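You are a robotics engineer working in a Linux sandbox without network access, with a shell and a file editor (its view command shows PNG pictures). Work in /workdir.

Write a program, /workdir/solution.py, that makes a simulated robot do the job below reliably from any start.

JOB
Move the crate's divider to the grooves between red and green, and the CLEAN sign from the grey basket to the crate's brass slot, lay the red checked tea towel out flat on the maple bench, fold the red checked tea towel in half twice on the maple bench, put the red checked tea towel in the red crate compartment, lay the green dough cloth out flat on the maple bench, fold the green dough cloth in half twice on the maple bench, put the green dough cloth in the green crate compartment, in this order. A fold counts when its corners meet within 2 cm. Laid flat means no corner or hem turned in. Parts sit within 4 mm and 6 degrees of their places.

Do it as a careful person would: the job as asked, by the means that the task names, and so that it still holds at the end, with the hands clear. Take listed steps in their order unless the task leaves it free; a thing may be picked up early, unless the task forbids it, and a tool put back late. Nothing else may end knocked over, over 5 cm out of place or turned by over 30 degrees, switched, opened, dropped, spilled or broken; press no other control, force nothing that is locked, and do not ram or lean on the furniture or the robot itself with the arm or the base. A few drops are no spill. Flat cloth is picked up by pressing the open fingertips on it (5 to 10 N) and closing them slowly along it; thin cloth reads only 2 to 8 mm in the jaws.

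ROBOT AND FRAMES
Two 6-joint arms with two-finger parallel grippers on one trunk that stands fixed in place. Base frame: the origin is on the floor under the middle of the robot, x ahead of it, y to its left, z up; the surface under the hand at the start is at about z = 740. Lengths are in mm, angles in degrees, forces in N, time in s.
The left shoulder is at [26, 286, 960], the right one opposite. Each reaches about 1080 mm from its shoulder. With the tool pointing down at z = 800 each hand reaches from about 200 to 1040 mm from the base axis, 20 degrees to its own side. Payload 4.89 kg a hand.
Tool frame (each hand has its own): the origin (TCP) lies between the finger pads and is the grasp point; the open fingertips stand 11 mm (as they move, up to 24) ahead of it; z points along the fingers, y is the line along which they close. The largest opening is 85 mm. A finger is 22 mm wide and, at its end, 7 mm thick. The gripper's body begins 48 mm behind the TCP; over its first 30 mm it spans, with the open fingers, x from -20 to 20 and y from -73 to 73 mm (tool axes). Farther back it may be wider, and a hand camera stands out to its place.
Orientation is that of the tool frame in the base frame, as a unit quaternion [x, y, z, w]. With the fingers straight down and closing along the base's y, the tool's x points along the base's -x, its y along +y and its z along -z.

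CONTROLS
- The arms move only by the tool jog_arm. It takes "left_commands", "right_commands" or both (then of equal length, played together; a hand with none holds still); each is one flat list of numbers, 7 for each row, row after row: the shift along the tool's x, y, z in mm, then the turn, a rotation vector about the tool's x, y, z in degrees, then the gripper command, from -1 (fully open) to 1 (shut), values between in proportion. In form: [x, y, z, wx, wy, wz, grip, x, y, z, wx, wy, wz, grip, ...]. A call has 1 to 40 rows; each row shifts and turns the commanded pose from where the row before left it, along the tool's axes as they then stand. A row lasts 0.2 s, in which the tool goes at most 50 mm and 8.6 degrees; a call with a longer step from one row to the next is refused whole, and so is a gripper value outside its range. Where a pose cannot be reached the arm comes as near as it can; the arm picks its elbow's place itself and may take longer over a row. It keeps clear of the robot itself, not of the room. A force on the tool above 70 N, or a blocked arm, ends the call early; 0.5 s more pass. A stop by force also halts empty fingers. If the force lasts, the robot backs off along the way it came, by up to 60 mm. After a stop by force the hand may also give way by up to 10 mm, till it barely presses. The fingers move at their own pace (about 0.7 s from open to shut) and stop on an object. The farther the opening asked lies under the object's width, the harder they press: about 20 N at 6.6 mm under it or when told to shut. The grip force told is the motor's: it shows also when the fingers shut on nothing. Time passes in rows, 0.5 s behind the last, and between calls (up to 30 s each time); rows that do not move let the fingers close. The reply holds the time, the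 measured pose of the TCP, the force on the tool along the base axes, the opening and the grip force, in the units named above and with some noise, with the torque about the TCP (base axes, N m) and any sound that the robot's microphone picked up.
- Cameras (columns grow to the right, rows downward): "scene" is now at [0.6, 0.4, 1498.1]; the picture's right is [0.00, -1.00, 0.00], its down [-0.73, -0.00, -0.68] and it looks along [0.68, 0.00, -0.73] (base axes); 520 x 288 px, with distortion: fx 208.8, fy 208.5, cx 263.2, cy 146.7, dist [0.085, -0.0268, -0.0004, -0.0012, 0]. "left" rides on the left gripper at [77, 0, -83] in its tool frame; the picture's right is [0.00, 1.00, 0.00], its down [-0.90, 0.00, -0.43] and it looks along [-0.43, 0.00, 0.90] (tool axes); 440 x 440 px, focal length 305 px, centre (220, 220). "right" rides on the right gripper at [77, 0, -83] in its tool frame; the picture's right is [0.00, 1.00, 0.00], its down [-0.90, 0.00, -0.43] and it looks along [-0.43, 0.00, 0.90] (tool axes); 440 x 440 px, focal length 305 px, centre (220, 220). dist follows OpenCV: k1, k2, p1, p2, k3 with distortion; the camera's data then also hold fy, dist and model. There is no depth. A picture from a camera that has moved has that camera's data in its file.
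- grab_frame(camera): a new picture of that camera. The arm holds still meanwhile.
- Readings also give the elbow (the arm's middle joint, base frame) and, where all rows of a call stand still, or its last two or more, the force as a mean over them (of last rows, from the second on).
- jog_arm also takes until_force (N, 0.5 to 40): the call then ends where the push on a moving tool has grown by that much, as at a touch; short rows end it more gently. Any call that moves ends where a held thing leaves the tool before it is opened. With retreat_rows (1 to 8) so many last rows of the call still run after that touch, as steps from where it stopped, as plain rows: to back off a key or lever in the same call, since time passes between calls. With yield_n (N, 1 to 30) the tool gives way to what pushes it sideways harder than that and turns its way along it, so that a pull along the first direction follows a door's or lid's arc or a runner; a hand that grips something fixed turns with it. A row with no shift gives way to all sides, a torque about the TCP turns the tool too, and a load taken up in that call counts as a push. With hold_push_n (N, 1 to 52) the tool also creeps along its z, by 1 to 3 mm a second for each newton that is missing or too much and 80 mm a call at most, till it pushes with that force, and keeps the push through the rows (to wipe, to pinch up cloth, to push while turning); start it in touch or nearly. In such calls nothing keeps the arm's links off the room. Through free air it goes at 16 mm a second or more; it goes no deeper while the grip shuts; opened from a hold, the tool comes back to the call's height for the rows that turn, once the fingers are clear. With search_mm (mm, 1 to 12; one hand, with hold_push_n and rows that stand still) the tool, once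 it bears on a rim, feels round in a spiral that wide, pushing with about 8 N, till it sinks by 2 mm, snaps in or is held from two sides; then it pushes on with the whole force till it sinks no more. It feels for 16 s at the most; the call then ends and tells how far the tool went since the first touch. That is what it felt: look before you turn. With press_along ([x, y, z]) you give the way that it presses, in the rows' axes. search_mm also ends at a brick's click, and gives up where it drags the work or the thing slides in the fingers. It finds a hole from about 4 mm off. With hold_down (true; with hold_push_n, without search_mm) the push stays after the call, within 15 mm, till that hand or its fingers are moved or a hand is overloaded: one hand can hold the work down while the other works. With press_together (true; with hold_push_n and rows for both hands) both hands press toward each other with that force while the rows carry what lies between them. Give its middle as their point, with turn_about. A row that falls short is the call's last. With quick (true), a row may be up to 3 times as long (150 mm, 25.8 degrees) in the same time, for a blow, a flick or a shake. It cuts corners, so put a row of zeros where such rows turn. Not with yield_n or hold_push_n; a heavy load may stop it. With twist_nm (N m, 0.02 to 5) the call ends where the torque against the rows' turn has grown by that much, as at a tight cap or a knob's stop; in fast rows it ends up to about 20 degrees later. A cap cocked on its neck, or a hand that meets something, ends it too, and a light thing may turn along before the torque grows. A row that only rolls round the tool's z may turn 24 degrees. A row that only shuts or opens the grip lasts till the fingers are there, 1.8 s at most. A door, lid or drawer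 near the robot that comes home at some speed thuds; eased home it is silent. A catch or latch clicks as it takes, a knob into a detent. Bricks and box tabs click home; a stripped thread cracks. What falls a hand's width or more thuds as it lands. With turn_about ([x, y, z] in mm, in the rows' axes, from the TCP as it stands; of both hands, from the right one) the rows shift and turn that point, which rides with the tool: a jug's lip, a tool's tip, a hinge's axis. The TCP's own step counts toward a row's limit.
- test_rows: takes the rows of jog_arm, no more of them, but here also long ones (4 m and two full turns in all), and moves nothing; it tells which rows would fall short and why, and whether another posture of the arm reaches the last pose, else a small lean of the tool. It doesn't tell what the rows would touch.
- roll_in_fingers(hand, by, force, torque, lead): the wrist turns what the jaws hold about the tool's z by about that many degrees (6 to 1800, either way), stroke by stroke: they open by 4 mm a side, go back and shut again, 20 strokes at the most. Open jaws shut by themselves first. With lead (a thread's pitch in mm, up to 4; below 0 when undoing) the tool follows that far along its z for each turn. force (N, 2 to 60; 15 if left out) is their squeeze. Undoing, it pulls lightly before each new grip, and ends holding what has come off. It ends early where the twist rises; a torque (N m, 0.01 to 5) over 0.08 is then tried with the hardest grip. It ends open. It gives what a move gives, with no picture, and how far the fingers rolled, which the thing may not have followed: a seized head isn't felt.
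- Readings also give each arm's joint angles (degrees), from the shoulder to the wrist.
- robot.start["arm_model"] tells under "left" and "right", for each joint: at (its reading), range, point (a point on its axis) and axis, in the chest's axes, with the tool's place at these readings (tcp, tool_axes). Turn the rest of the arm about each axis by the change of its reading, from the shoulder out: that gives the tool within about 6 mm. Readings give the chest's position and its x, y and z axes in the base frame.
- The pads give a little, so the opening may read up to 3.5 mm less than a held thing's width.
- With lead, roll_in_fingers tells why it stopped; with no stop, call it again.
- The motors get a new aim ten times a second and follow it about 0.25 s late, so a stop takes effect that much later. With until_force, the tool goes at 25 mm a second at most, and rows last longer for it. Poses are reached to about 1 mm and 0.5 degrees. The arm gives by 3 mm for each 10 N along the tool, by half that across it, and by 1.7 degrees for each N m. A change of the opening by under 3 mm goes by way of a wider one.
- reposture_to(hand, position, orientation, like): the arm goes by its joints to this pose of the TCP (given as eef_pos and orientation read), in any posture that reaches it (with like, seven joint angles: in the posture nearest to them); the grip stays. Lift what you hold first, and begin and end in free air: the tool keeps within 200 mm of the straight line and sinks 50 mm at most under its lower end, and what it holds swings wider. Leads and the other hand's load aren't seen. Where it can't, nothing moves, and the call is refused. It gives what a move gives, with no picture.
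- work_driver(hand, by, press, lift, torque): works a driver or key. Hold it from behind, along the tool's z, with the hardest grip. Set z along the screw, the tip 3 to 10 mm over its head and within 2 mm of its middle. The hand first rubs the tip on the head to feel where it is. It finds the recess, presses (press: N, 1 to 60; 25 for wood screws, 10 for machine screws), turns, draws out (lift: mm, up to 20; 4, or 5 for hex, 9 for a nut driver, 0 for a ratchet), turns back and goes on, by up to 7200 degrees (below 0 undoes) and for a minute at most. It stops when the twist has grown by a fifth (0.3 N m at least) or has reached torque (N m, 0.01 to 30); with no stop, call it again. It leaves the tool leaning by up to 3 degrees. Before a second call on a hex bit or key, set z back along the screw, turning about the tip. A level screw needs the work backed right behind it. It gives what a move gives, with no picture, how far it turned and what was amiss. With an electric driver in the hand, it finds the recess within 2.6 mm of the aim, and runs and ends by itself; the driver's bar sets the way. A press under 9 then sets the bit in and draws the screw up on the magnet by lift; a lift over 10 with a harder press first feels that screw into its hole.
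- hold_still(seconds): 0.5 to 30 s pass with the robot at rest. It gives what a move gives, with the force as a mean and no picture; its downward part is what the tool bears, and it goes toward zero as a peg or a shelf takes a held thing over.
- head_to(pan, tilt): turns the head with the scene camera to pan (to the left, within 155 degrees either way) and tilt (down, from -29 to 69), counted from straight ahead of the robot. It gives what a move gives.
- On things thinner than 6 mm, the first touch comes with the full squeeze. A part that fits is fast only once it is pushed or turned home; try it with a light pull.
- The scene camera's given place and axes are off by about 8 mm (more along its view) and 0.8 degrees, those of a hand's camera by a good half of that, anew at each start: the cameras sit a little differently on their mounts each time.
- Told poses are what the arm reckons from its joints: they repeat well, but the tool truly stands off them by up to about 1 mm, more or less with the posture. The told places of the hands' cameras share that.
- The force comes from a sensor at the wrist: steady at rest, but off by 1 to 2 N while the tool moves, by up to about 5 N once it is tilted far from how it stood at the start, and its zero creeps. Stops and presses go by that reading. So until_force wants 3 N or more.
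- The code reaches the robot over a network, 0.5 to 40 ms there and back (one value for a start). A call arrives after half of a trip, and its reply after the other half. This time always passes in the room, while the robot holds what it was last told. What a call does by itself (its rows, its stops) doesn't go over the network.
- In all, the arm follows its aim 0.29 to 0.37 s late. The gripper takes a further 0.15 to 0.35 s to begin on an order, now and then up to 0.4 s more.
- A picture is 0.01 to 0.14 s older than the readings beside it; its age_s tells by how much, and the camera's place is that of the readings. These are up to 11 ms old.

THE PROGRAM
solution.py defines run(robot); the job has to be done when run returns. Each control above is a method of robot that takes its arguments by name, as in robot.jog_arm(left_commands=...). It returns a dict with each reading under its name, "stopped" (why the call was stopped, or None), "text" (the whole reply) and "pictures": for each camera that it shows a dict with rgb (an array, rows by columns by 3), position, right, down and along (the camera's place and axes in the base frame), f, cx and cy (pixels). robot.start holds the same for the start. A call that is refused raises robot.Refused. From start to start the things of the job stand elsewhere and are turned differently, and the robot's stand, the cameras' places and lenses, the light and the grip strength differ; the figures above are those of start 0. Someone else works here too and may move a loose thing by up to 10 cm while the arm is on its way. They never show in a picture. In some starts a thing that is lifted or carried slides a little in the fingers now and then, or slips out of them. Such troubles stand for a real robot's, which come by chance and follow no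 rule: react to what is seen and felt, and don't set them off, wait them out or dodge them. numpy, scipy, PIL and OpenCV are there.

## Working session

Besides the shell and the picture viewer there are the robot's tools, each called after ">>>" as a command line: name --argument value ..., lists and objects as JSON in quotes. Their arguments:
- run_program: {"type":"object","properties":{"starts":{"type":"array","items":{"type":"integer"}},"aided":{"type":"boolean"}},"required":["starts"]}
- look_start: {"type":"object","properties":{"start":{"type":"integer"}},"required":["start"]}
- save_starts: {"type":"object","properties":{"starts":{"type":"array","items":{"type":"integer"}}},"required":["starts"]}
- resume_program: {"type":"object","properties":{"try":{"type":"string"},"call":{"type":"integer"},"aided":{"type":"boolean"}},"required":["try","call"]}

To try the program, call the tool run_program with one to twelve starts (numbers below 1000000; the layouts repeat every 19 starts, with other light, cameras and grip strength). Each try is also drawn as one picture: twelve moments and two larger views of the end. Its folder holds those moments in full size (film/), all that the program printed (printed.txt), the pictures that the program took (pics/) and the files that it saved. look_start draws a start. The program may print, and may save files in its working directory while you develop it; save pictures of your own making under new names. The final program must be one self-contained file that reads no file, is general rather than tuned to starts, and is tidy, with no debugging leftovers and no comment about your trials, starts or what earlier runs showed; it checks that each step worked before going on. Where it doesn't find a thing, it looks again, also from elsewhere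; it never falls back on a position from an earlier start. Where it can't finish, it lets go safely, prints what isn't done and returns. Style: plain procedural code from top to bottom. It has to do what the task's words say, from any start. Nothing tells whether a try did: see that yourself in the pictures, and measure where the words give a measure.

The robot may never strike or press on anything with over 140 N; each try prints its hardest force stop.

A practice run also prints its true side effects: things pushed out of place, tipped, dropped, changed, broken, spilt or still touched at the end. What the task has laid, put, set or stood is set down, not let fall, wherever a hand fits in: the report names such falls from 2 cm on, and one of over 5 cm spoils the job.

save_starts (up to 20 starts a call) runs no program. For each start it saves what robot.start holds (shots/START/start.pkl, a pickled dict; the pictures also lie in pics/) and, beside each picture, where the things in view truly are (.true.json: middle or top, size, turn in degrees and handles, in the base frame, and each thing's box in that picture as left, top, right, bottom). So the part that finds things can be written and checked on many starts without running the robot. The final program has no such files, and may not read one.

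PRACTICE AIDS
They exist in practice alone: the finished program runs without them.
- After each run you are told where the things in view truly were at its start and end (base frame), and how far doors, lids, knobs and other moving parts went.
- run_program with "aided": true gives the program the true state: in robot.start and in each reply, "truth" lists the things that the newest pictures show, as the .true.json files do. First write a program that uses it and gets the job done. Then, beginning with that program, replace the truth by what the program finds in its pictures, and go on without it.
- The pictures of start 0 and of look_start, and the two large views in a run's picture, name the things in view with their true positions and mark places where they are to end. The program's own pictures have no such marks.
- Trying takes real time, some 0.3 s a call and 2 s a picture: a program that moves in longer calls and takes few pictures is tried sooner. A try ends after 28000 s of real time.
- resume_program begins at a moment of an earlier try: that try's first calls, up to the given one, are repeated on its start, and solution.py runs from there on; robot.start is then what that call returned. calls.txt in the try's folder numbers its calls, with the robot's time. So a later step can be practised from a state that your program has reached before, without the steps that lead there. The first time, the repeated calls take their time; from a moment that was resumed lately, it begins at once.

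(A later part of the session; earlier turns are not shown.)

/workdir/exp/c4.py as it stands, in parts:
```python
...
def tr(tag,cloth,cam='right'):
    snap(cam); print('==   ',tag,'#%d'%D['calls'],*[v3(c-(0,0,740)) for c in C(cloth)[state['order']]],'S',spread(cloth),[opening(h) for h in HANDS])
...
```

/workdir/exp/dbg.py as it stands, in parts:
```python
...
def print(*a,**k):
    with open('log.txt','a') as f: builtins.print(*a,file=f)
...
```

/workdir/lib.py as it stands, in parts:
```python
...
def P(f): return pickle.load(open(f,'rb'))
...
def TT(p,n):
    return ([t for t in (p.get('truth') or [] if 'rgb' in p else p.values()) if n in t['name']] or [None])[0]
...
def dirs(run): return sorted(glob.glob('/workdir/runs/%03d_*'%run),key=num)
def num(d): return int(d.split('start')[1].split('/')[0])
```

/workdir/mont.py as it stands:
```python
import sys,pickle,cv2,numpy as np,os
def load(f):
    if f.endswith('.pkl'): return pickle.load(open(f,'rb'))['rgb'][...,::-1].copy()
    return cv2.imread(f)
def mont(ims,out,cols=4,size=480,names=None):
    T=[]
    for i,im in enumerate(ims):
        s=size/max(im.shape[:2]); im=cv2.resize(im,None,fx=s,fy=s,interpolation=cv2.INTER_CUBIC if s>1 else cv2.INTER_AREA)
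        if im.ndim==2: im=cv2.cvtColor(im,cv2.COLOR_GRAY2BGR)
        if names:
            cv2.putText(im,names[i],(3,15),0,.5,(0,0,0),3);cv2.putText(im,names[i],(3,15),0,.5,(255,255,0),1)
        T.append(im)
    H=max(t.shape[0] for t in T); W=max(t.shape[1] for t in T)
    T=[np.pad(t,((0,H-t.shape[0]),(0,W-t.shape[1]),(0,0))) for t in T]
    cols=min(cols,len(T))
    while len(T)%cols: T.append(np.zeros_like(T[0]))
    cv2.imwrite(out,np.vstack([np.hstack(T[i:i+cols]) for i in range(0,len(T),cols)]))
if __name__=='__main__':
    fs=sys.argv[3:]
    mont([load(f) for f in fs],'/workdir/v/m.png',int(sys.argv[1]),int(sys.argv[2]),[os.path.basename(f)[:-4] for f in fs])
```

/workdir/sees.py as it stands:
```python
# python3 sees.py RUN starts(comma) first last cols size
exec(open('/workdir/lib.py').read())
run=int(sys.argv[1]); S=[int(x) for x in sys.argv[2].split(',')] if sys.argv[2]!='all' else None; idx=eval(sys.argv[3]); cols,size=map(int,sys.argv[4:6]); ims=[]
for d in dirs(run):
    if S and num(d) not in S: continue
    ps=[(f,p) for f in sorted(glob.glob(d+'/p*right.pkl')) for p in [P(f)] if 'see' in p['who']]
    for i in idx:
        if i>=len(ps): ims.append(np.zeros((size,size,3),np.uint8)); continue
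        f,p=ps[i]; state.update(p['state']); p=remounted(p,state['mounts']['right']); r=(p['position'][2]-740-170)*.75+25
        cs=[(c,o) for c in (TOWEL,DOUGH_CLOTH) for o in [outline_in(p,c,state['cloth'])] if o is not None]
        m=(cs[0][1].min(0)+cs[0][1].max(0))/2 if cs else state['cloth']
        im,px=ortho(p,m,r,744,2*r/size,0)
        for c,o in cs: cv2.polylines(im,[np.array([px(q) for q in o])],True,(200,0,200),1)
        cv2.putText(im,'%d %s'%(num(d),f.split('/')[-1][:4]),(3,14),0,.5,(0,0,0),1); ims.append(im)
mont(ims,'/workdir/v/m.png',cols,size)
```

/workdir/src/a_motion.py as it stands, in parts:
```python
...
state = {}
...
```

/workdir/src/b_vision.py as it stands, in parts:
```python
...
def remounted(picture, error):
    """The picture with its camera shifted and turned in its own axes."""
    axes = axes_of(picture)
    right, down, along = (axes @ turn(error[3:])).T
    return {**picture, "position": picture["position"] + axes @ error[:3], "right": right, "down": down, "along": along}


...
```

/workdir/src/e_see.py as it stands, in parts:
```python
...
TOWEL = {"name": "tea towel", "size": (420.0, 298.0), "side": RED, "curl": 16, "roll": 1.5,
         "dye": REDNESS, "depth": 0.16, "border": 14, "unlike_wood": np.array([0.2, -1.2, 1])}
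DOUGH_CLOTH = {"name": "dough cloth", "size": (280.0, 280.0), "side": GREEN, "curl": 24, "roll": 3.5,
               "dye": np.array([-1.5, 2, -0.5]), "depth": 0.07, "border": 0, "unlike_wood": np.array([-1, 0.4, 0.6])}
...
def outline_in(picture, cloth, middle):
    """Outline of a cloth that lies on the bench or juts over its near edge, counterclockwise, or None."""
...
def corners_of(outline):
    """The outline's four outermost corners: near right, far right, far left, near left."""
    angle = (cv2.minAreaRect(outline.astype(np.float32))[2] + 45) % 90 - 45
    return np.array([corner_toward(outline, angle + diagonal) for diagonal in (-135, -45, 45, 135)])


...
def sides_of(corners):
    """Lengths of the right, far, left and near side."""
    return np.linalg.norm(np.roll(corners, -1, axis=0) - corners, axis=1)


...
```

```bash
cd /workdir && cat mk.sh dg.sh exp/dbg.py exp/c4.py exp/e29.py exp/e30.py exp/e32.py; cat sub.py
```

```text
#!/bin/bash
cd /workdir; cat src/*.py exp/dbg.py exp/c4.py exp/$1.py > solution.py; python3 -m pyflakes solution.py 2>/dev/null | grep undefined; python3 -c "import ast;ast.parse(open('solution.py').read())"
#!/bin/bash
for d in $(ls -d /workdir/runs/$(printf %03d $1)_* | sort -V); do echo "#### ${d##*start} reach $(grep -c 'reach\|blocked' $d/log.txt)"; grep -h "^==\|^##\|^Stopped\|Error\|o0.0 .*left the tool${2:+\\|$2}" $d/log.txt | sed -E 's/ F\[[^]]*\]//g; s/ g[0-9.]+//g; s/stopped in //; s/the held thing left the tool.*/LEFT/; s/ t=[0-9]+//; s/^== //' | cut -c1-120; done

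# ---- development aids
import time, pickle, os, sys
ARM_MODEL={'left': {'at': [14.47, 18.26, 0.0, 79.54, 97.82, 89.97, 14.44], 'range': [[-170.0, 170.0], [-95.0, 112.0], [0.0, 0.0], [2.0, 164.0], [-66.0, 273.0], [-170.0, 170.0], [-175.0, 175.0]], 'point': [[60.0, 420.0, 0.0], [25.5, 286.4, 0.0], [25.5, 286.4, 0.0], [187.2, 380.0, 403.6], [563.2, 282.9, 350.4], [531.5, 160.0, 350.4], [628.4, 134.9, 250.5]], 'axis': [[0.0, 0.0, -1.0], [0.2498, 0.9683, 0.0], [0.0, 0.0, 0.0], [0.2498, 0.9683, 0.0], [-0.2498, -0.9683, 0.0], [0.9683, -0.2498, 0.0005], [-0.0003, 0.0007, 1.0]], 'slides': [False, False, False, False, False, False, False], 'tcp': [628.4, 134.8, 108.4], 'tool_axes': [[-1.0, 0.0005, -0.0003], [0.0005, 1.0, -0.0007], [0.0003, -0.0007, -1.0]]}, 'right': {'at': [-4.58, -6.0, 0.0, 110.67, 104.7, 89.98, -4.6], 'range': [[-170.0, 170.0], [-95.0, 112.0], [0.0, 0.0], [2.0, 164.0], [-66.0, 273.0], [-170.0, 170.0], [-175.0, 175.0]], 'point': [[60.0, -420.0, 0.0], [71.0, -282.4, 0.0], [71.0, -282.4, 0.0], [16.3, -409.5, 422.7], [394.3, -439.8, 323.4], [404.4, -313.2, 323.4], [504.1, -321.1, 223.4]], 'axis': [[0.0, 0.0, 1.0], [0.0798, 0.9968, 0.0], [0.0, 0.0, 0.0], [0.0798, 0.9968, 0.0], [-0.0798, -0.9968, 0.0], [-0.9968, 0.0798, -0.0004], [0.0004, 0.0002, -1.0]], 'slides': [False, False, False, False, False, False, False], 'tcp': [504.2, -321.1, 81.4], 'tool_axes': [[-1.0, -0.0004, -0.0004], [-0.0004, 1.0, 0.0002], [0.0004, 0.0002, -1.0]]}}
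D={'n':0,'calls':0,'truth':{},'t0':time.time(),'verbose':True}
np.set_printoptions(precision=1,suppress=True,linewidth=200)
class Spy:
    def __init__(s,r):
        s.r=r; s.start=dict(r.start); s.Refused=r.Refused
        s.start.setdefault('arm_model',ARM_MODEL); s.keep(s.start)
        if 'left_eef_pos' not in s.start: s.start.update({k:v for k,v in s.hold_still(seconds=0.5).items() if k!='pictures'})
    def keep(s,o):
        for t in o.get('truth') or []: D['truth'][t['name']]=t
    def __getattr__(s,n):
        def f(**k):
            t0=time.time(); o=getattr(s.r,n)(**k); s.keep(o); D['calls']+=1
            if n=='grab_frame':
                c=k['camera']; p=dict(o['pictures'][c]); p['truth']=o.get('truth'); p['cam']=c
                p['poses']={h:pose(h) for h in HANDS}; p['open']={h:opening(h) for h in HANDS}
                p['state']={a:b for a,b in state.items() if a not in('robot','reply')}
                p['who']=[sys._getframe(i).f_code.co_name for i in (1,2,3)]
                pickle.dump(p,open('p%03d_%s.pkl'%(D['calls'],c),'wb'))
                if D['verbose']: print('  #%d pic %s'%(D['calls'],c))
            elif n=='jog_arm' and (D['verbose'] or o['stopped'] or any('reach' in a for a in o)):
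                hs=[h for h in HANDS if h+'_commands' in k]
                extra={a:b for a,b in o.items() if not a.startswith(('left_','right_','chest','head','left joints','right joints')) and a not in('text','truth','pictures','clock','stopped')}
                print('  #%d jog %dr %.0fs t=%.0f'%(D['calls'],len(k[hs[0]+'_commands'])//7,time.time()-t0,o['clock']),*['%s %s F%s o%s g%s'%(h[0],o[h+'_eef_pos'],o[h+'_wrist_force'],o[h+'_opening'],o[h+'_gripper_force']) for h in hs],(o['stopped'] or '')[:70],[a[:50] for a in extra if not a.startswith('stopped')] or '')
            return o
        return f
def dwake(robot):
    robot=Spy(robot); wake(robot)
    for h in HANDS: state['width'][h]=0.0 if robot.start[h+'_gripper_force']>3 else min(85,robot.start[h+'_opening'])
    return robot
def T(n):
    return [v for k,v in D['truth'].items() if n in k][0]
def snap(c): return state['robot'].grab_frame(camera=c)['pictures'][c]
def tell(n):
    if D['truth']: print('  TRUTH',{k:v for k,v in T(n).items() if k not in('box','corners')})
def variant():
    return int(np.argmin([gap(p,state['robot'].start['left_eef_pos']) for p in [[628.4, 134.8, 1068.5], [600.3, 233.2, 1030.5], [543.5, 136.8, 1027.5], [630.9, 188.4, 1074.5], [628.2, 204.2, 1002.9], [554.3, 215.7, 988.9], [530.4, 179.8, 995.0], [544.7, 133.7, 1014.6], [544.3, 133.6, 1072.3], [628.3, 208.9, 1020.6], [627.1, 226.9, 1059.6], [540.0, 151.4, 1050.5]]]))
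import builtins, json
def print(*a,**k):
    with open('log.txt','a') as f: builtins.print(*a,file=f)
def rec(**k):
    with open('rec.jsonl','a') as f: f.write(json.dumps(k,default=lambda x:np.asarray(x).tolist())+'\n')
def TP(n):
    t=T(n); q=np.array([*t['centre'][:2],t['yaw']-90.]); return at(world(q,({'l':6.5,'b':-6.2}.get(n[0],0),0)),q[2])
def df(a,b): return np.array([*local(b,a[:2]),wrap(a[2]-b[2])])
def spy(*names):
    def short(x):
        if isinstance(x,dict): return 'pic' if 'rgb' in x else '{'+' '.join('%s:%s'%(k,short(v)) for k,v in x.items())[:260]+'}'
        if isinstance(x,np.ndarray): return ' '.join(str(x).split()) if x.size<=8 else 'arr'
        if isinstance(x,(list,tuple)): return '('+' '.join(short(v) for v in x[:6])+')'
        if callable(x): return ''
        return '%.2f'%x if isinstance(x,(float,np.floating)) else str(x)
    def wrapf(n,f):
        def g(*a,**k):
            r=f(*a,**k); print('> %s #%d t=%.0f'%(n,D['calls'],state['reply']['clock']),short(a)[:110],'->',short(r)); return r
        return g
    for n in names: globals()[n]=wrapf(n,globals()[n])
import traceback
def guarded(f):
    def run(robot):
        try: f(robot)
        except Exception: print('## CRASH',traceback.format_exc()[-900:])
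    return run
K={'inset':45}
def C(cloth): return np.array(T(cloth['name'])['own_corners'])
def spread(cloth):
    c=C(cloth); return round(max(gap(a,b) for a in c for b in c))
def seed(): return int(abs(sum(state['robot'].start['left_eef_pos'])*10))
def v3(v): return '(%d,%d,%d)'%tuple(np.round(v))
def head(tag,cloth): return '== %s %s #%d t=%.0f'%(tag,cloth['name'][:3],D['calls'],state['reply']['clock'])
def order(cloth):
    c=C(cloth); i=np.argsort(c[:,0]); n=sorted(i[:2],key=lambda k:c[k,1]); f=sorted(i[2:],key=lambda k:c[k,1])
    state['order']=[int(k) for k in (f[0],f[1],n[1],n[0])]
def layers(cloth):
    c=C(cloth)[state['order']]; return 'far%s near%s tb%s'%(v3(c[1]-c[0]),v3(c[2]-c[3]),v3((c[3]+c[2]-c[0]-c[1])/2))
def tr(tag,cloth,cam='right'):
    snap(cam); print('==   ',tag,'#%d'%D['calls'],*[v3(c-(0,0,740)) for c in C(cloth)[state['order']]],'S',spread(cloth),[opening(h) for h in HANDS])
def sd(r): return r is not None and ' '.join('%d'%x for x in sides_of(r))
def watch():
    def after(name,g):
        f=globals()[name]
        def w(*a,**k):
            r=f(*a,**k)
            try:
                if D['truth']: g(r,*a)
                elif name not in('see','pinch'): print('== %s #%d t=%.0f'%(name,D['calls'],state['reply']['clock']),sd(r) if isinstance(r,np.ndarray) else r)
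            except Exception as e: print('## watch',name,repr(e))
            return r
        globals()[name]=w
    def seen(o,cloth,dist):
        if dist==500 and o is not None: D.setdefault('lays',[]).append('%d/%d%s'%(T(cloth['name'])['lies_open']*100,T(cloth['name'])['top_z']-740,D.pop('op',''))); order(cloth)
    after('see',seen)
    after('pinch',lambda r,g,*a:D.update(op=D.get('op','')+('' if r else 'x')))
    after('lay_flat',lambda r,c:print(head('flat',c),*D.pop('lays')))
    after('fold_once',lambda r,c,q:print(head('F1',c),sd(r),layers(c).split(' tb')[0]))
    after('jut_out',lambda r,c,q,s,j:print('  J',D['calls'],r.round().tolist(),layers(c),spread(c)))
    after('clamp',lambda r,g:print('  CL' if r else '== CLAMP FAILED',D['calls'],[opening(h) for h in g]))
    after('fold_again',lambda r,c,q:print(head('F2',c),sd(r),layers(c),'S',spread(c)))
    after('stow',lambda r,c,q:print(head('ST',c),layers(c),'S',spread(c),'top',T(c['name'])['top_z']))
    for n in ('move_divider','move_sign','measure_edge','put_back'): after(n,lambda r,n=n:print('  --',n,D['calls'],state['reply']['clock'],state['bench']))
def note(cloth,t,q):
    if D['truth']: c=C(cloth)[state['order']]; print('  AIM',D['calls'],t['right']-q[1],t['left']-q[2],'true-seen',c[:2,:2].mean(0)-t['right'])
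def trace_all(cloth):
    f=follow
    def g(steps,speed,**k):
        n=K.get('every',99)
        for i in range(0,len(steps),n):
            f(steps[i:i+n],speed,**k); snap('right'); p,R=pose('right'); c=(C(cloth)[state['order']]-p-R[:,2]*24)@R
            print('   ',sys._getframe(1).f_code.co_name,D['calls'],layers(cloth),'| tool',*[v3(x) for x in c if abs(x[2])<70 and abs(x[1])<70],opening('right'))
    globals()['follow']=g
def dump_towel():
    for _ in range(3):
        travel({"right": parked("right")}, OPEN); g=basket_grips(find('basket'),TOWEL)
        if pinch(g,42,FLOOR+3): break
    w=state['work']; k=moved(g,state['crate'][:2]+(-40,60))
    follow([over(g,0,0,170),over(moved(g,.6*middle_of(g)+.4*w),0,0,330),over(k,0,0,400),over(k,0,0,370)],200)
    set_jaws({'left':60},rest=0); travel({'left':parked('left')}); k=moved({'right':k['right']},state['crate'][:2]+(0,-30))
    follow([over(k,0,0,480),over(k,0,0,150)],240); set_jaws({'right':60},rest=0)
def capped(n):
    f=edge_grips
    def g(*a):
        if len(D.get('lays',[]))>n: print('== TOO MANY',*D['lays']); raise RuntimeError('cap')
        return f(*a)
    globals()['edge_grips']=g
real_run=run
@guarded
def run(robot):
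    robot=dwake(robot); D['verbose']=False; watch(); spy('ease_divider_in','feel_sign_in','is_seated','find_plate','take')
    f=follow
    def g(steps,speed,**k):
        r=f(steps,speed,**k); w=sys._getframe(1).f_code.co_name
        if w=='carry' and speed==120: snap('right'); snap('scene'); print('  hang',opening('right'))
        if w=='clamp': snap('right')
        return r
    globals()['follow']=g
    real_run(robot)
@guarded
def run(robot):
    robot=dwake(robot); D['verbose']=False
    rng=np.random.default_rng(seed()); D['it']='divider'
    def log(*names):
        for n in names:
            def g(*a,n=n,f=globals()[n]):
                r=f(*a)
                if n!='find_plate': snap('right')
                t=T(D['it'])
                print('== %s #%d'%(n,D['calls']),(r[0] is not None and r[0].round().tolist(),r[1]) if n=='find_plate' else r,'o',opening('right'),v3(t['centre']),t.get('yaw'),t.get('tilt'))
                if n=='find_plate' and r[0] is None:
                    D['miss']=D.get('miss',0)+1
                    if D['miss']>2: D['miss']=0; raise RuntimeError('lost')
                return r
            globals()[n]=g
    log('ease_divider_in','feel_sign_in','is_seated','take_by_edges','find_plate','raise_plate','draw_clear','take_sign')
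    survey(); plan_room()
    drops=[['flatred','flatgreen','stand','wall'][seed()%4]]
    h=hover
    def hv(u,flip,z):
        if drops and D['it']=='divider':
            kind=drops.pop(0); k=state['crate']; print('== DROP',kind)
            u0,lean={'flatred':(-90,rng.choice([-25,25])),'flatgreen':(80,rng.choice([-25,25])),'stand':(rng.choice([-120,-40,25]),0),'wall':(-135,25)}[kind]
            travel({'right':(at(world(k,(u0,0)),830),leaning(lean,k[2])@tool(k[2]+flip+rng.choice([-12,12])))})
            set_jaws({'right':50})
        h(u,flip,z)
    globals()['hover']=hv
    try: move_divider()
    except RuntimeError as e: print('## ',e); return
    D['it']='sign'; D['miss']=0
    drops+=['bench',['crate','basket','slot','stand'][seed()//4%4]]
    c=carry_sign; fs=feel_sign_in
    def g():
        if not drops: globals()['feel_sign_in']=fs; return c()
        kind=drops.pop(0); print('== DROP',kind)
        if kind=='stand': globals()['feel_sign_in']=lambda:False; return c()
        rise('right',880); b,k=state['basket'],state['crate']
        a,e=world(b,(POCKET+5,150)),world(k,(SLOT+10,0))+(0,160)
        p={'bench':a+(e-a)*rng.random(),'crate':world(k,(SLOT-rng.uniform(55,70),rng.uniform(-80,80))),'basket':world(b,(POCKET-rng.uniform(25,50),rng.uniform(0,40))),'slot':world(k,(SLOT+5,rng.uniform(-70,70)))}[kind]
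        travel({'right':(at(p,885),leaning(20*(kind=='crate'),k[2])@tool(rng.uniform(-90,90) if kind=='bench' else 90+rng.uniform(-5,5)))})
        move({'right':[(at(p+(0,-1),885),None,30),(at(p+(0,-(60 if kind=='bench' else 5)),885),None,30)]},100)
        return False
    globals()['carry_sign']=g
    try: move_sign(); print('== DONE')
    except RuntimeError as e: print('## ',e)
@guarded
def run(robot):
    robot=dwake(robot); D['verbose']=False; watch(); v=variant(); cl=DOUGH_CLOTH; capped(4)
    K['facing'],cl['roll']=[(180,4),(0,0),(0,0)][v%3]; K['flip']=(90,-90)[v//6]; print('== VAR',K)
    survey(); plan_room(); slide('crate',state['aside']['crate']); measure_edge()
    travel({"right": parked("right")}, OPEN); slide('basket',state['aside']['basket']); dump_towel(); D.pop('op','')
    h=holds
    def hh(g,*a,**k):
        if k.get('thickest',16)<16: print('==   op',[opening(x) for x in g])
        return h(g,*a,**k)
    globals()['holds']=hh
    fetch(cl); c=fold_once(cl,lay_flat(cl))
    if c is None: c=fold_once(cl,lay_flat(cl))
    if v%3!=2:
        unfold(cl,c); cl['roll']=0; c=fold_once(cl,lay_flat(cl))
    if c is not None: fold_again(cl,c)
def sub(f,a,b):
    f=f if '/' in f else 'src/'+f
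    s=open('/workdir/'+f).read(); assert s.count(a)==1,(f,a,s.count(a)); open('/workdir/'+f,'w').write(s.replace(a,b))
def redef(f,name,new):
    import re
    f=f if '/' in f else 'src/'+f
    s=open('/workdir/'+f).read(); m=re.search(r'^def %s\(.*?(?=^\S(?!\s*\))|\Z)'%name,s[0:],re.S|re.M) 
    a=s.index('def %s('%name); m=re.search(r'\n\n\n(?=\S)',s[a:]); b=a+m.start()+1 if m else len(s)
    open('/workdir/'+f,'w').write(s[:a]+new.lstrip('\n')+s[b:] if new else s[:a]+s[b+2:])
```

```bash
cd /workdir && cat jut.py; cat lib.py; cat runs/056_start114/log.txt | cut -c1-200 | tail -20; ls runs/056_start114/*.pkl | tail -6
```

```text
exec(open('/workdir/lib.py').read())
import re
for run in map(int,sys.argv[1:]):
  for d in dirs(run):
    for l in open(d+'/log.txt'):
        m=re.match(r'  CL (\d+) (.*)',l)
        if not m: continue
        fs=[f for f in sorted(glob.glob(d+'/p*right.pkl')) if int(f[-13:-10])<=int(m[1])]
        p=[q for q in map(P,fs[-3:]) if 'see' in q['who']][-1]
        near=p['state']['bench'][0]
        t=[t for t in p['truth'] if 'own_corners' in t and np.array(t['own_corners'])[:,0].min()<near+5][0]
        c=np.array(t['own_corners'])-(near,0,740); c=c[c[:,0]<40]; c=c[np.argsort(c[:,2])]
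        print(run,num(d),t['name'][:3],'near %.0f'%near,m[2],*['(%d,%d)'%(x[0],x[2]) for x in c])
import glob,pickle,sys,json,os
for f in sorted(glob.glob('/workdir/src/*.py')): exec(compile(open(f).read(),f,'exec'))
from mont import mont
np.set_printoptions(precision=1,suppress=True,linewidth=200)
def P(f): return pickle.load(open(f,'rb'))
def ortho(p,mid,reach,z=745,step=.5,lines=50):
    G=grid(mid,reach,z,step); im=sample(p,G)[::-1,::-1,::-1].copy()
    def px(q): return (int((mid[1]+reach-q[1])/step),int((mid[0]+reach-q[0])/step))
    if lines:
      for v in range(-1000,1300,lines):
        if abs(v-mid[0])<reach: y=px((v,0))[1]; cv2.line(im,(0,y),(9999,y),(255,255,0),1); cv2.putText(im,str(v),(2,y-2),0,.45,(0,0,0),1)
        if abs(v-mid[1])<reach: x=px((0,v))[0]; cv2.line(im,(x,0),(x,9999),(255,255,0),1); cv2.putText(im,str(v),(x+2,32),0,.45,(0,0,0),1)
    for t in p.get('truth') or []:
        for i,c in enumerate(t.get('own_corners',[])): cv2.circle(im,px(c),4,(255,0,0),2); cv2.putText(im,str(i),px(c),0,.6,(255,0,0),2)
    return im,px
def marked(p,gamma=.7,s=2):
    im=cv2.resize((255*(p['rgb'][...,::-1]/255.)**gamma).astype(np.uint8),None,fx=s,fy=s,interpolation=cv2.INTER_CUBIC)
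    for t in p.get('truth') or []:
        for i,c in enumerate(t.get('own_corners',[])): q=tuple(((project(p,c)+.5)*s).astype(int).tolist()); cv2.circle(im,q,3,(255,0,0),1); cv2.putText(im,str(i),q,0,.5,(255,0,0),1)
    return im
def layout(s):
    d={}
    for f in glob.glob('/workdir/shots/%d/pics/*.true.json'%(s%19)):
        for t in json.load(open(f))['things']: d[t['name']]=t
    return d
def TT(p,n):
    return ([t for t in (p.get('truth') or [] if 'rgb' in p else p.values()) if n in t['name']] or [None])[0]
def TP(p,n):
    t=TT(p,n); q=np.array([*t['centre'][:2],t['yaw']-90.]); return at(world(q,({'l':6.5,'b':-6.2}.get(n[0],0),0)),q[2])
def dirs(run): return sorted(glob.glob('/workdir/runs/%03d_*'%run),key=num)
def num(d): return int(d.split('start')[1].split('/')[0])
== VAR {'inset': 45, 'facing': 180, 'flip': -90}
  -- measure_edge 23 30.8 [ 385.7 -687.3]
== flat dou #62 t=145 84/19 100/21
== F1 dou #70 t=165 280 141 285 133 far(-4,10,-1) near(-16,-3,-19)
==   op [2.4, 2.4]
== flat dou #86 t=228 91/27 100/7
== F1 dou #96 t=250 279 135 283 138 far(3,2,-3) near(-1,7,-1)
  #101 jog 11r 3s t=260 l [559.1, 325.5, 1020.5] F[-0.8, 0.7, 0.4] o85.0 g0.1 r [405.9, -34.6, 795.0] F[-1.1, 0.1, 0.4] o85.0 g0.1 stopped in row 3 (right hand): the held thing left the tool; the comm
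## watch jut_out AttributeError("'NoneType' object has no attribute 'round'")
== F2 dou #114 t=285 False far(4,1,-3) near(1,2,-2) tb(-278,2,-8) S 280
runs/056_start114/p086_right.pkl
runs/056_start114/p094_right.pkl
runs/056_start114/p096_right.pkl
runs/056_start114/p103_right.pkl
runs/056_start114/p109_right.pkl
runs/056_start114/p114_right.pkl
```

```bash
cd /workdir && for d in runs/05[1-6]_*; do grep -h "^  CL\|== F2\|== ST\|hang" $d/log.txt | sed -E 's/ #[0-9]+ t=[0-9]+//; s/far\(.*tb\([^)]*\)//' | tr '\n' ' ' | sed -E 's/  CL [0-9]+/CL/g; s/== //g' | cut -c1-230 | sed "s/^/${d#runs/} /"; echo; done | grep CL | head -50
```

```text
055_start0   #55 jog 17r 15s t=124 l [690.1, 77.6, 1064.6] F[0.0, -1.1, -0.9] o2.4 g19.7 r [690.9, -166.1, 1063.4] F[0.2, 1.6, -0.3] o3.2 g19.7 stopped in row 17 (left hand): the force on the tool changed by as muc  CL [3.2, 3.2] F2 dou 140 
055_start114   #65 jog 20r 6s t=165 l [490.7, 49.5, 1064.7] F[-0.4, 0.9, 0.1] o2.8 g6.1 r [488.5, -124.7, 1063.3] F[-0.5, 0.7, -0.6] o2.4 g36.1 stopped in row 8 (right hand): the force on the tool changed by as muc  CL [2.4, 2.8] F2 dou 148 13
055_start133   #48 jog 17r 15s t=105 l [694.0, 72.1, 1064.7] F[-0.3, -2.1, -0.2] o1.9 g38.3 r [694.0, -160.4, 1064.9] F[-0.3, 2.1, -0.1] o2.4 g39.2 stopped in row 17 (left hand): the force on the tool changed by as muc  CL [4.9, 2.7] F2 dou 13
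055_start152   #48 jog 17r 15s t=97 l [691.3, 79.8, 1064.4] F[-0.1, -2.3, 0.1] o2.5 g22.7 r [690.6, -167.7, 1063.6] F[-0.4, 2.7, -1.0] o2.5 g23.0 stopped in row 17 (left hand): the force on the tool changed by as muc  CL [2.9, 2.9] F2 dou 142 
055_start171   #48 jog 18r 13s t=100 l [690.3, 79.4, 1064.8] F[0.1, -3.1, -0.2] o2.3 g43.6 r [690.7, -157.8, 1064.0] F[-0.1, 3.5, 0.1] o1.7 g43.9 stopped in row 18 (left hand): the force on the tool changed by as muc  CL [2.7, 2.7] F2 dou 144 
055_start19 CL [2.8, 2.5] F2 dou 139 141 134 145  S 13 
055_start190 CL [2.8, 2.4] F2 dou 142 142 133 141  S 16 
055_start209   #54 jog 15r 13s t=123 l [689.4, 83.3, 1064.8] F[-0.3, -1.6, 1.3] o2.4 g28.8 r [689.8, -151.1, 1063.3] F[-0.5, 1.8, 0.0] o3.2 g25.5 stopped in row 15 (left hand): the force on the tool changed by as muc  CL [2.7, 1.1] F2 dou 139 
055_start38   #76 jog 18r 18s t=155 l [690.2, 79.2, 1064.8] F[0.1, -2.6, -0.4] o2.8 g22.1 r [689.5, -167.5, 1063.0] F[0.1, 2.7, 0.2] o2.4 g21.3 stopped in row 18 (left hand): the force on the tool changed by as muc  CL [2.8, 2.8] F2 dou 141 1
055_start57 CL [6.5, 1.9] F2 dou 147 126 135 146  S 115 
055_start76 CL [3.0, 3.0] F2 dou 137 142 134 144  S 12 
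056_start152   #73 jog 6r 7s t=154 l [489.7, 75.8, 1065.1] F[-0.1, -2.5, 0.2] o2.5 g23.0 r [489.8, -165.0, 1063.9] F[-0.8, 2.0, -0.7] o2.5 g22.7 stopped in row 6 (left hand): the force on the tool changed by as much  CL [2.9, 2.9] F2 dou 139 1
056_start19 CL [2.8, 3.2] F2 dou 141 152 136 143  S 23 
056_start190   #61 jog 6r 6s t=134 l [489.9, 79.8, 1064.6] F[0.1, -1.2, -0.1] o6.8 g19.4 r [489.8, -158.8, 1064.6] F[0.3, 1.4, -0.4] o2.4 g32.2 stopped in row 6 (right hand): the force on the tool changed by as muc  CL [3.2, 2.8] F2 dou 141 13
056_start209 CL [3.2, 3.2] F2 dou 136 156 132 159  S 46 
056_start57 CL [3.2, 2.4] F2 dou 142 135 146 142  S 19 
```

```bash
cd /workdir && cat > cl.py <<'E'
import re,sys,glob
for r in sys.argv[1:]:
  for d in sorted(glob.glob('/workdir/runs/%03d_*'%int(r))):
    o=[]
    for l in open(d+'/log.txt'):
        m=re.match(r'  CL \d+ (.*)',l)
        if m: o.append(m[1].replace(' ',''))
        m=re.match(r'== (F2|ST) (\w+) #\d+ t=\d+ (.*?) ?far.* S (\d+)',l)
        if m: o.append('%s%s %s S%s |'%(m[1],m[2][0],m[3],m[4]))
        m=re.match(r'  hang (.*)',l)
        if m: o.append('h'+m[1])
    if o: print(d.split('/')[-1],*o)
E
python3 cl.py 51 54; python3 sees.py 56 114 "[-4,-3,-2,-1]" 4 420
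```

```text
051_start41 [2.9,2.4] F2t 145 210 150 224 S14 | [4.8] h4.0 STt  S17 | [2.9,3.2] F2d 136 138 136 145 S12 | [5.6] h4.5 STd  S11 |
051_start42 [3.0,2.3] F2t 143 210 148 223 S10 | [4.9] h4.2 STt  S13 | [2.3,2.3] F2d 143 136 141 148 S26 | [4.9] h4.2 STd  S23 |
051_start48 [3.6,2.9] F2t 144 211 150 226 S13 | [4.8] h4.0 STt  S13 | [2.9,2.9] F2d 154 139 145 150 S48 | [5.1] h4.8 STd  S51 |
051_start49 [7.5,2.9] F2t 150 210 150 215 S13 | [4.8] h4.4 STt  S11 | [2.9,2.3] F2d 138 139 138 147 S14 | [5.6] h4.4 STd  S9 |
051_start51 [2.3,2.3] F2t 148 210 151 225 S8 | [4.3] h4.0 STt  S10 | [2.6,2.3] F2d 137 144 138 144 S17 | [5.0] h4.0 STd  S16 |
051_start52 [3.6,2.9] F2t 148 210 150 222 S11 | [5.2] h4.3 STt  S12 | [2.9,2.9] F2d 139 140 144 146 S15 | [5.2] h4.3 STd  S17 |
051_start55 [3.2,2.4] F2t 148 211 153 222 S14 | [5.1] h4.1 STt  S16 | [2.7,2.7] F2d 138 147 137 144 S18 | [5.1] h4.3 STd  S28 |
051_start63 [15.5,15.5] F2t 299 207 302 211 S296 | F2t False S293 |
054_start100 [8.0,2.7] F2t 143 207 158 217 S33 | [4.9] h4.2 STt  S28 |
054_start101 [2.8,2.8] F2t 138 212 152 219 S11 | [5.6] h4.3 STt  S13 |
054_start102 [3.2,2.4] F2t 150 210 147 223 S11 | [4.4] h4.0 STt  S14 | [2.4,2.4] F2d 139 142 132 145 S15 | [4.8] h4.0 STd  S11 |
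054_start85 [6.4,2.8] F2t 147 211 144 214 S9 | [4.8] h4.4 STt  S13 |
054_start86 [2.8,2.4] F2t 140 212 141 219 S11 | [4.8] h4.0 STt  S15 | [2.8,2.8] F2d 133 141 132 149 S20 | [5.6] h4.4 STd  S23 |
054_start87 [2.4,2.4] F2t 144 213 148 216 S25 | [5.3] h4.1 STt  S22 | [2.7,2.7] F2d 136 146 136 161 S33 | [4.1] h3.2 STd  S31 |
054_start88 [2.7,2.3] F2t 142 210 149 222 S10 | [4.3] h3.9 STt  S14 | [2.7,2.7] F2d 136 147 139 142 S18 | [4.7] h3.9 STd  S19 |
054_start89 [2.7,2.7] F2t 149 210 147 222 S9 | [4.8] h4.1 STt  S11 | [3.7,2.4] F2d 136 137 137 151 S16 | [4.4] h4.1 STd  S15 |
054_start90 [2.5,2.9] F2t 148 210 148 217 S14 | [4.4] h4.0 STt  S15 | [7.6,2.1] F2d 135 147 136 159 S46 | [4.0] h3.2 STd  S193 |
054_start92 [2.4,2.4] F2t 143 213 147 217 S11 | [4.8] h4.0 STt  S14 | [4.0,2.4] F2d 137 138 133 149 S15 | [4.4] h4.0 STd  S13 |
054_start94 [2.5,3.1] F2t 146 213 156 221 S31 | [4.5] h3.9 STt  S29 | [2.8,2.5] F2d 138 142 135 145 S12 | [4.8] h3.9 STd  S10 |
```

View /workdir/v/m.png

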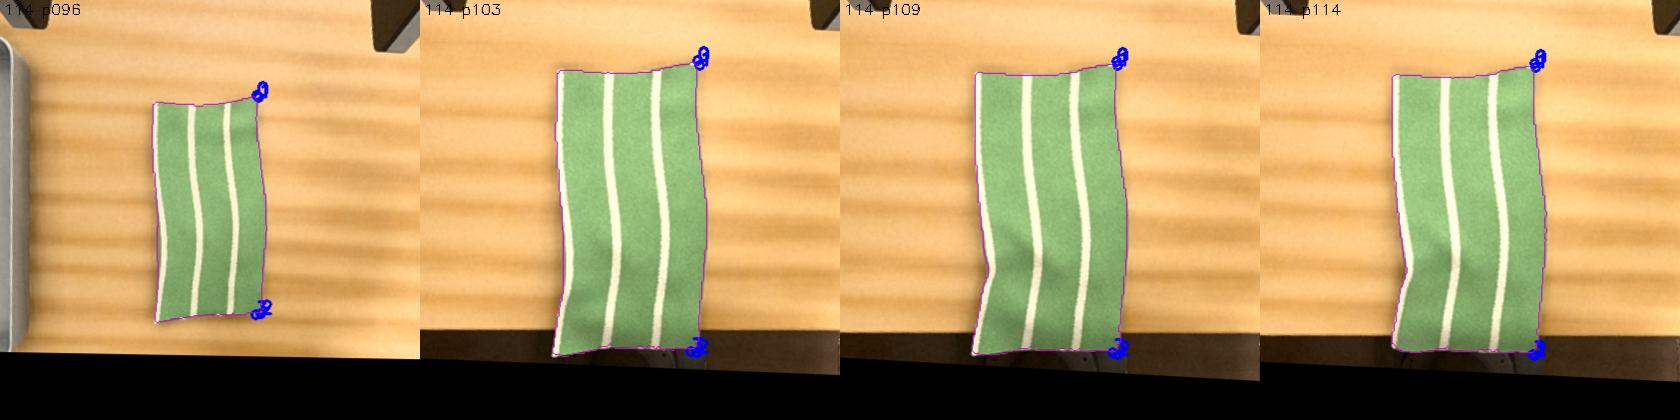

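```bash
cd /workdir && cat > jut2.py <<'E'
exec(open('/workdir/lib.py').read())
rows={}
for run in map(int,sys.argv[1:]):
  for d in dirs(run):
    prev=None
    for f in sorted(glob.glob(d+'/p*right.pkl')):
        p=P(f)
        if p['who'][1:]!=['see','corners_seen']: continue
        state.update(p['state']); cl=DOUGH_CLOTH if (run>=55 or state['filled']) else TOWEL
        t=TT(p,cl['name']); near=state['bench'][0]
        if t is None: continue
        c=np.array(t['own_corners']); o=outline_in(remounted(p,state['mounts']['right']),cl,np.array(t['centre'][:2]))
        if o is None: continue
        q=corners_of(o)
        if c[:,0].min()>near+3: prev=q; continue
        k='ST' if np.ptp(c[:,0])<80 else 'F2'
        L=sides_of(prev)[[0,2] if k=='F2' else [1,3]]
        rec=q[[1,2],0]-L; tr=np.sort(c[c[:,0]<near+40][:,0])
        rows.setdefault((cl['name'][:3],k),[]).append('%d/%d s%d,%d r%d,%d t%d..%d'%(run,num(d),*(near-q[[0,3],0]),*(near-rec),near-tr[0],near-tr[-1]))
for k,v in rows.items(): print(k,' | '.join(v))
E
python3 jut2.py 54 55 56
```

```text
(no output)
```

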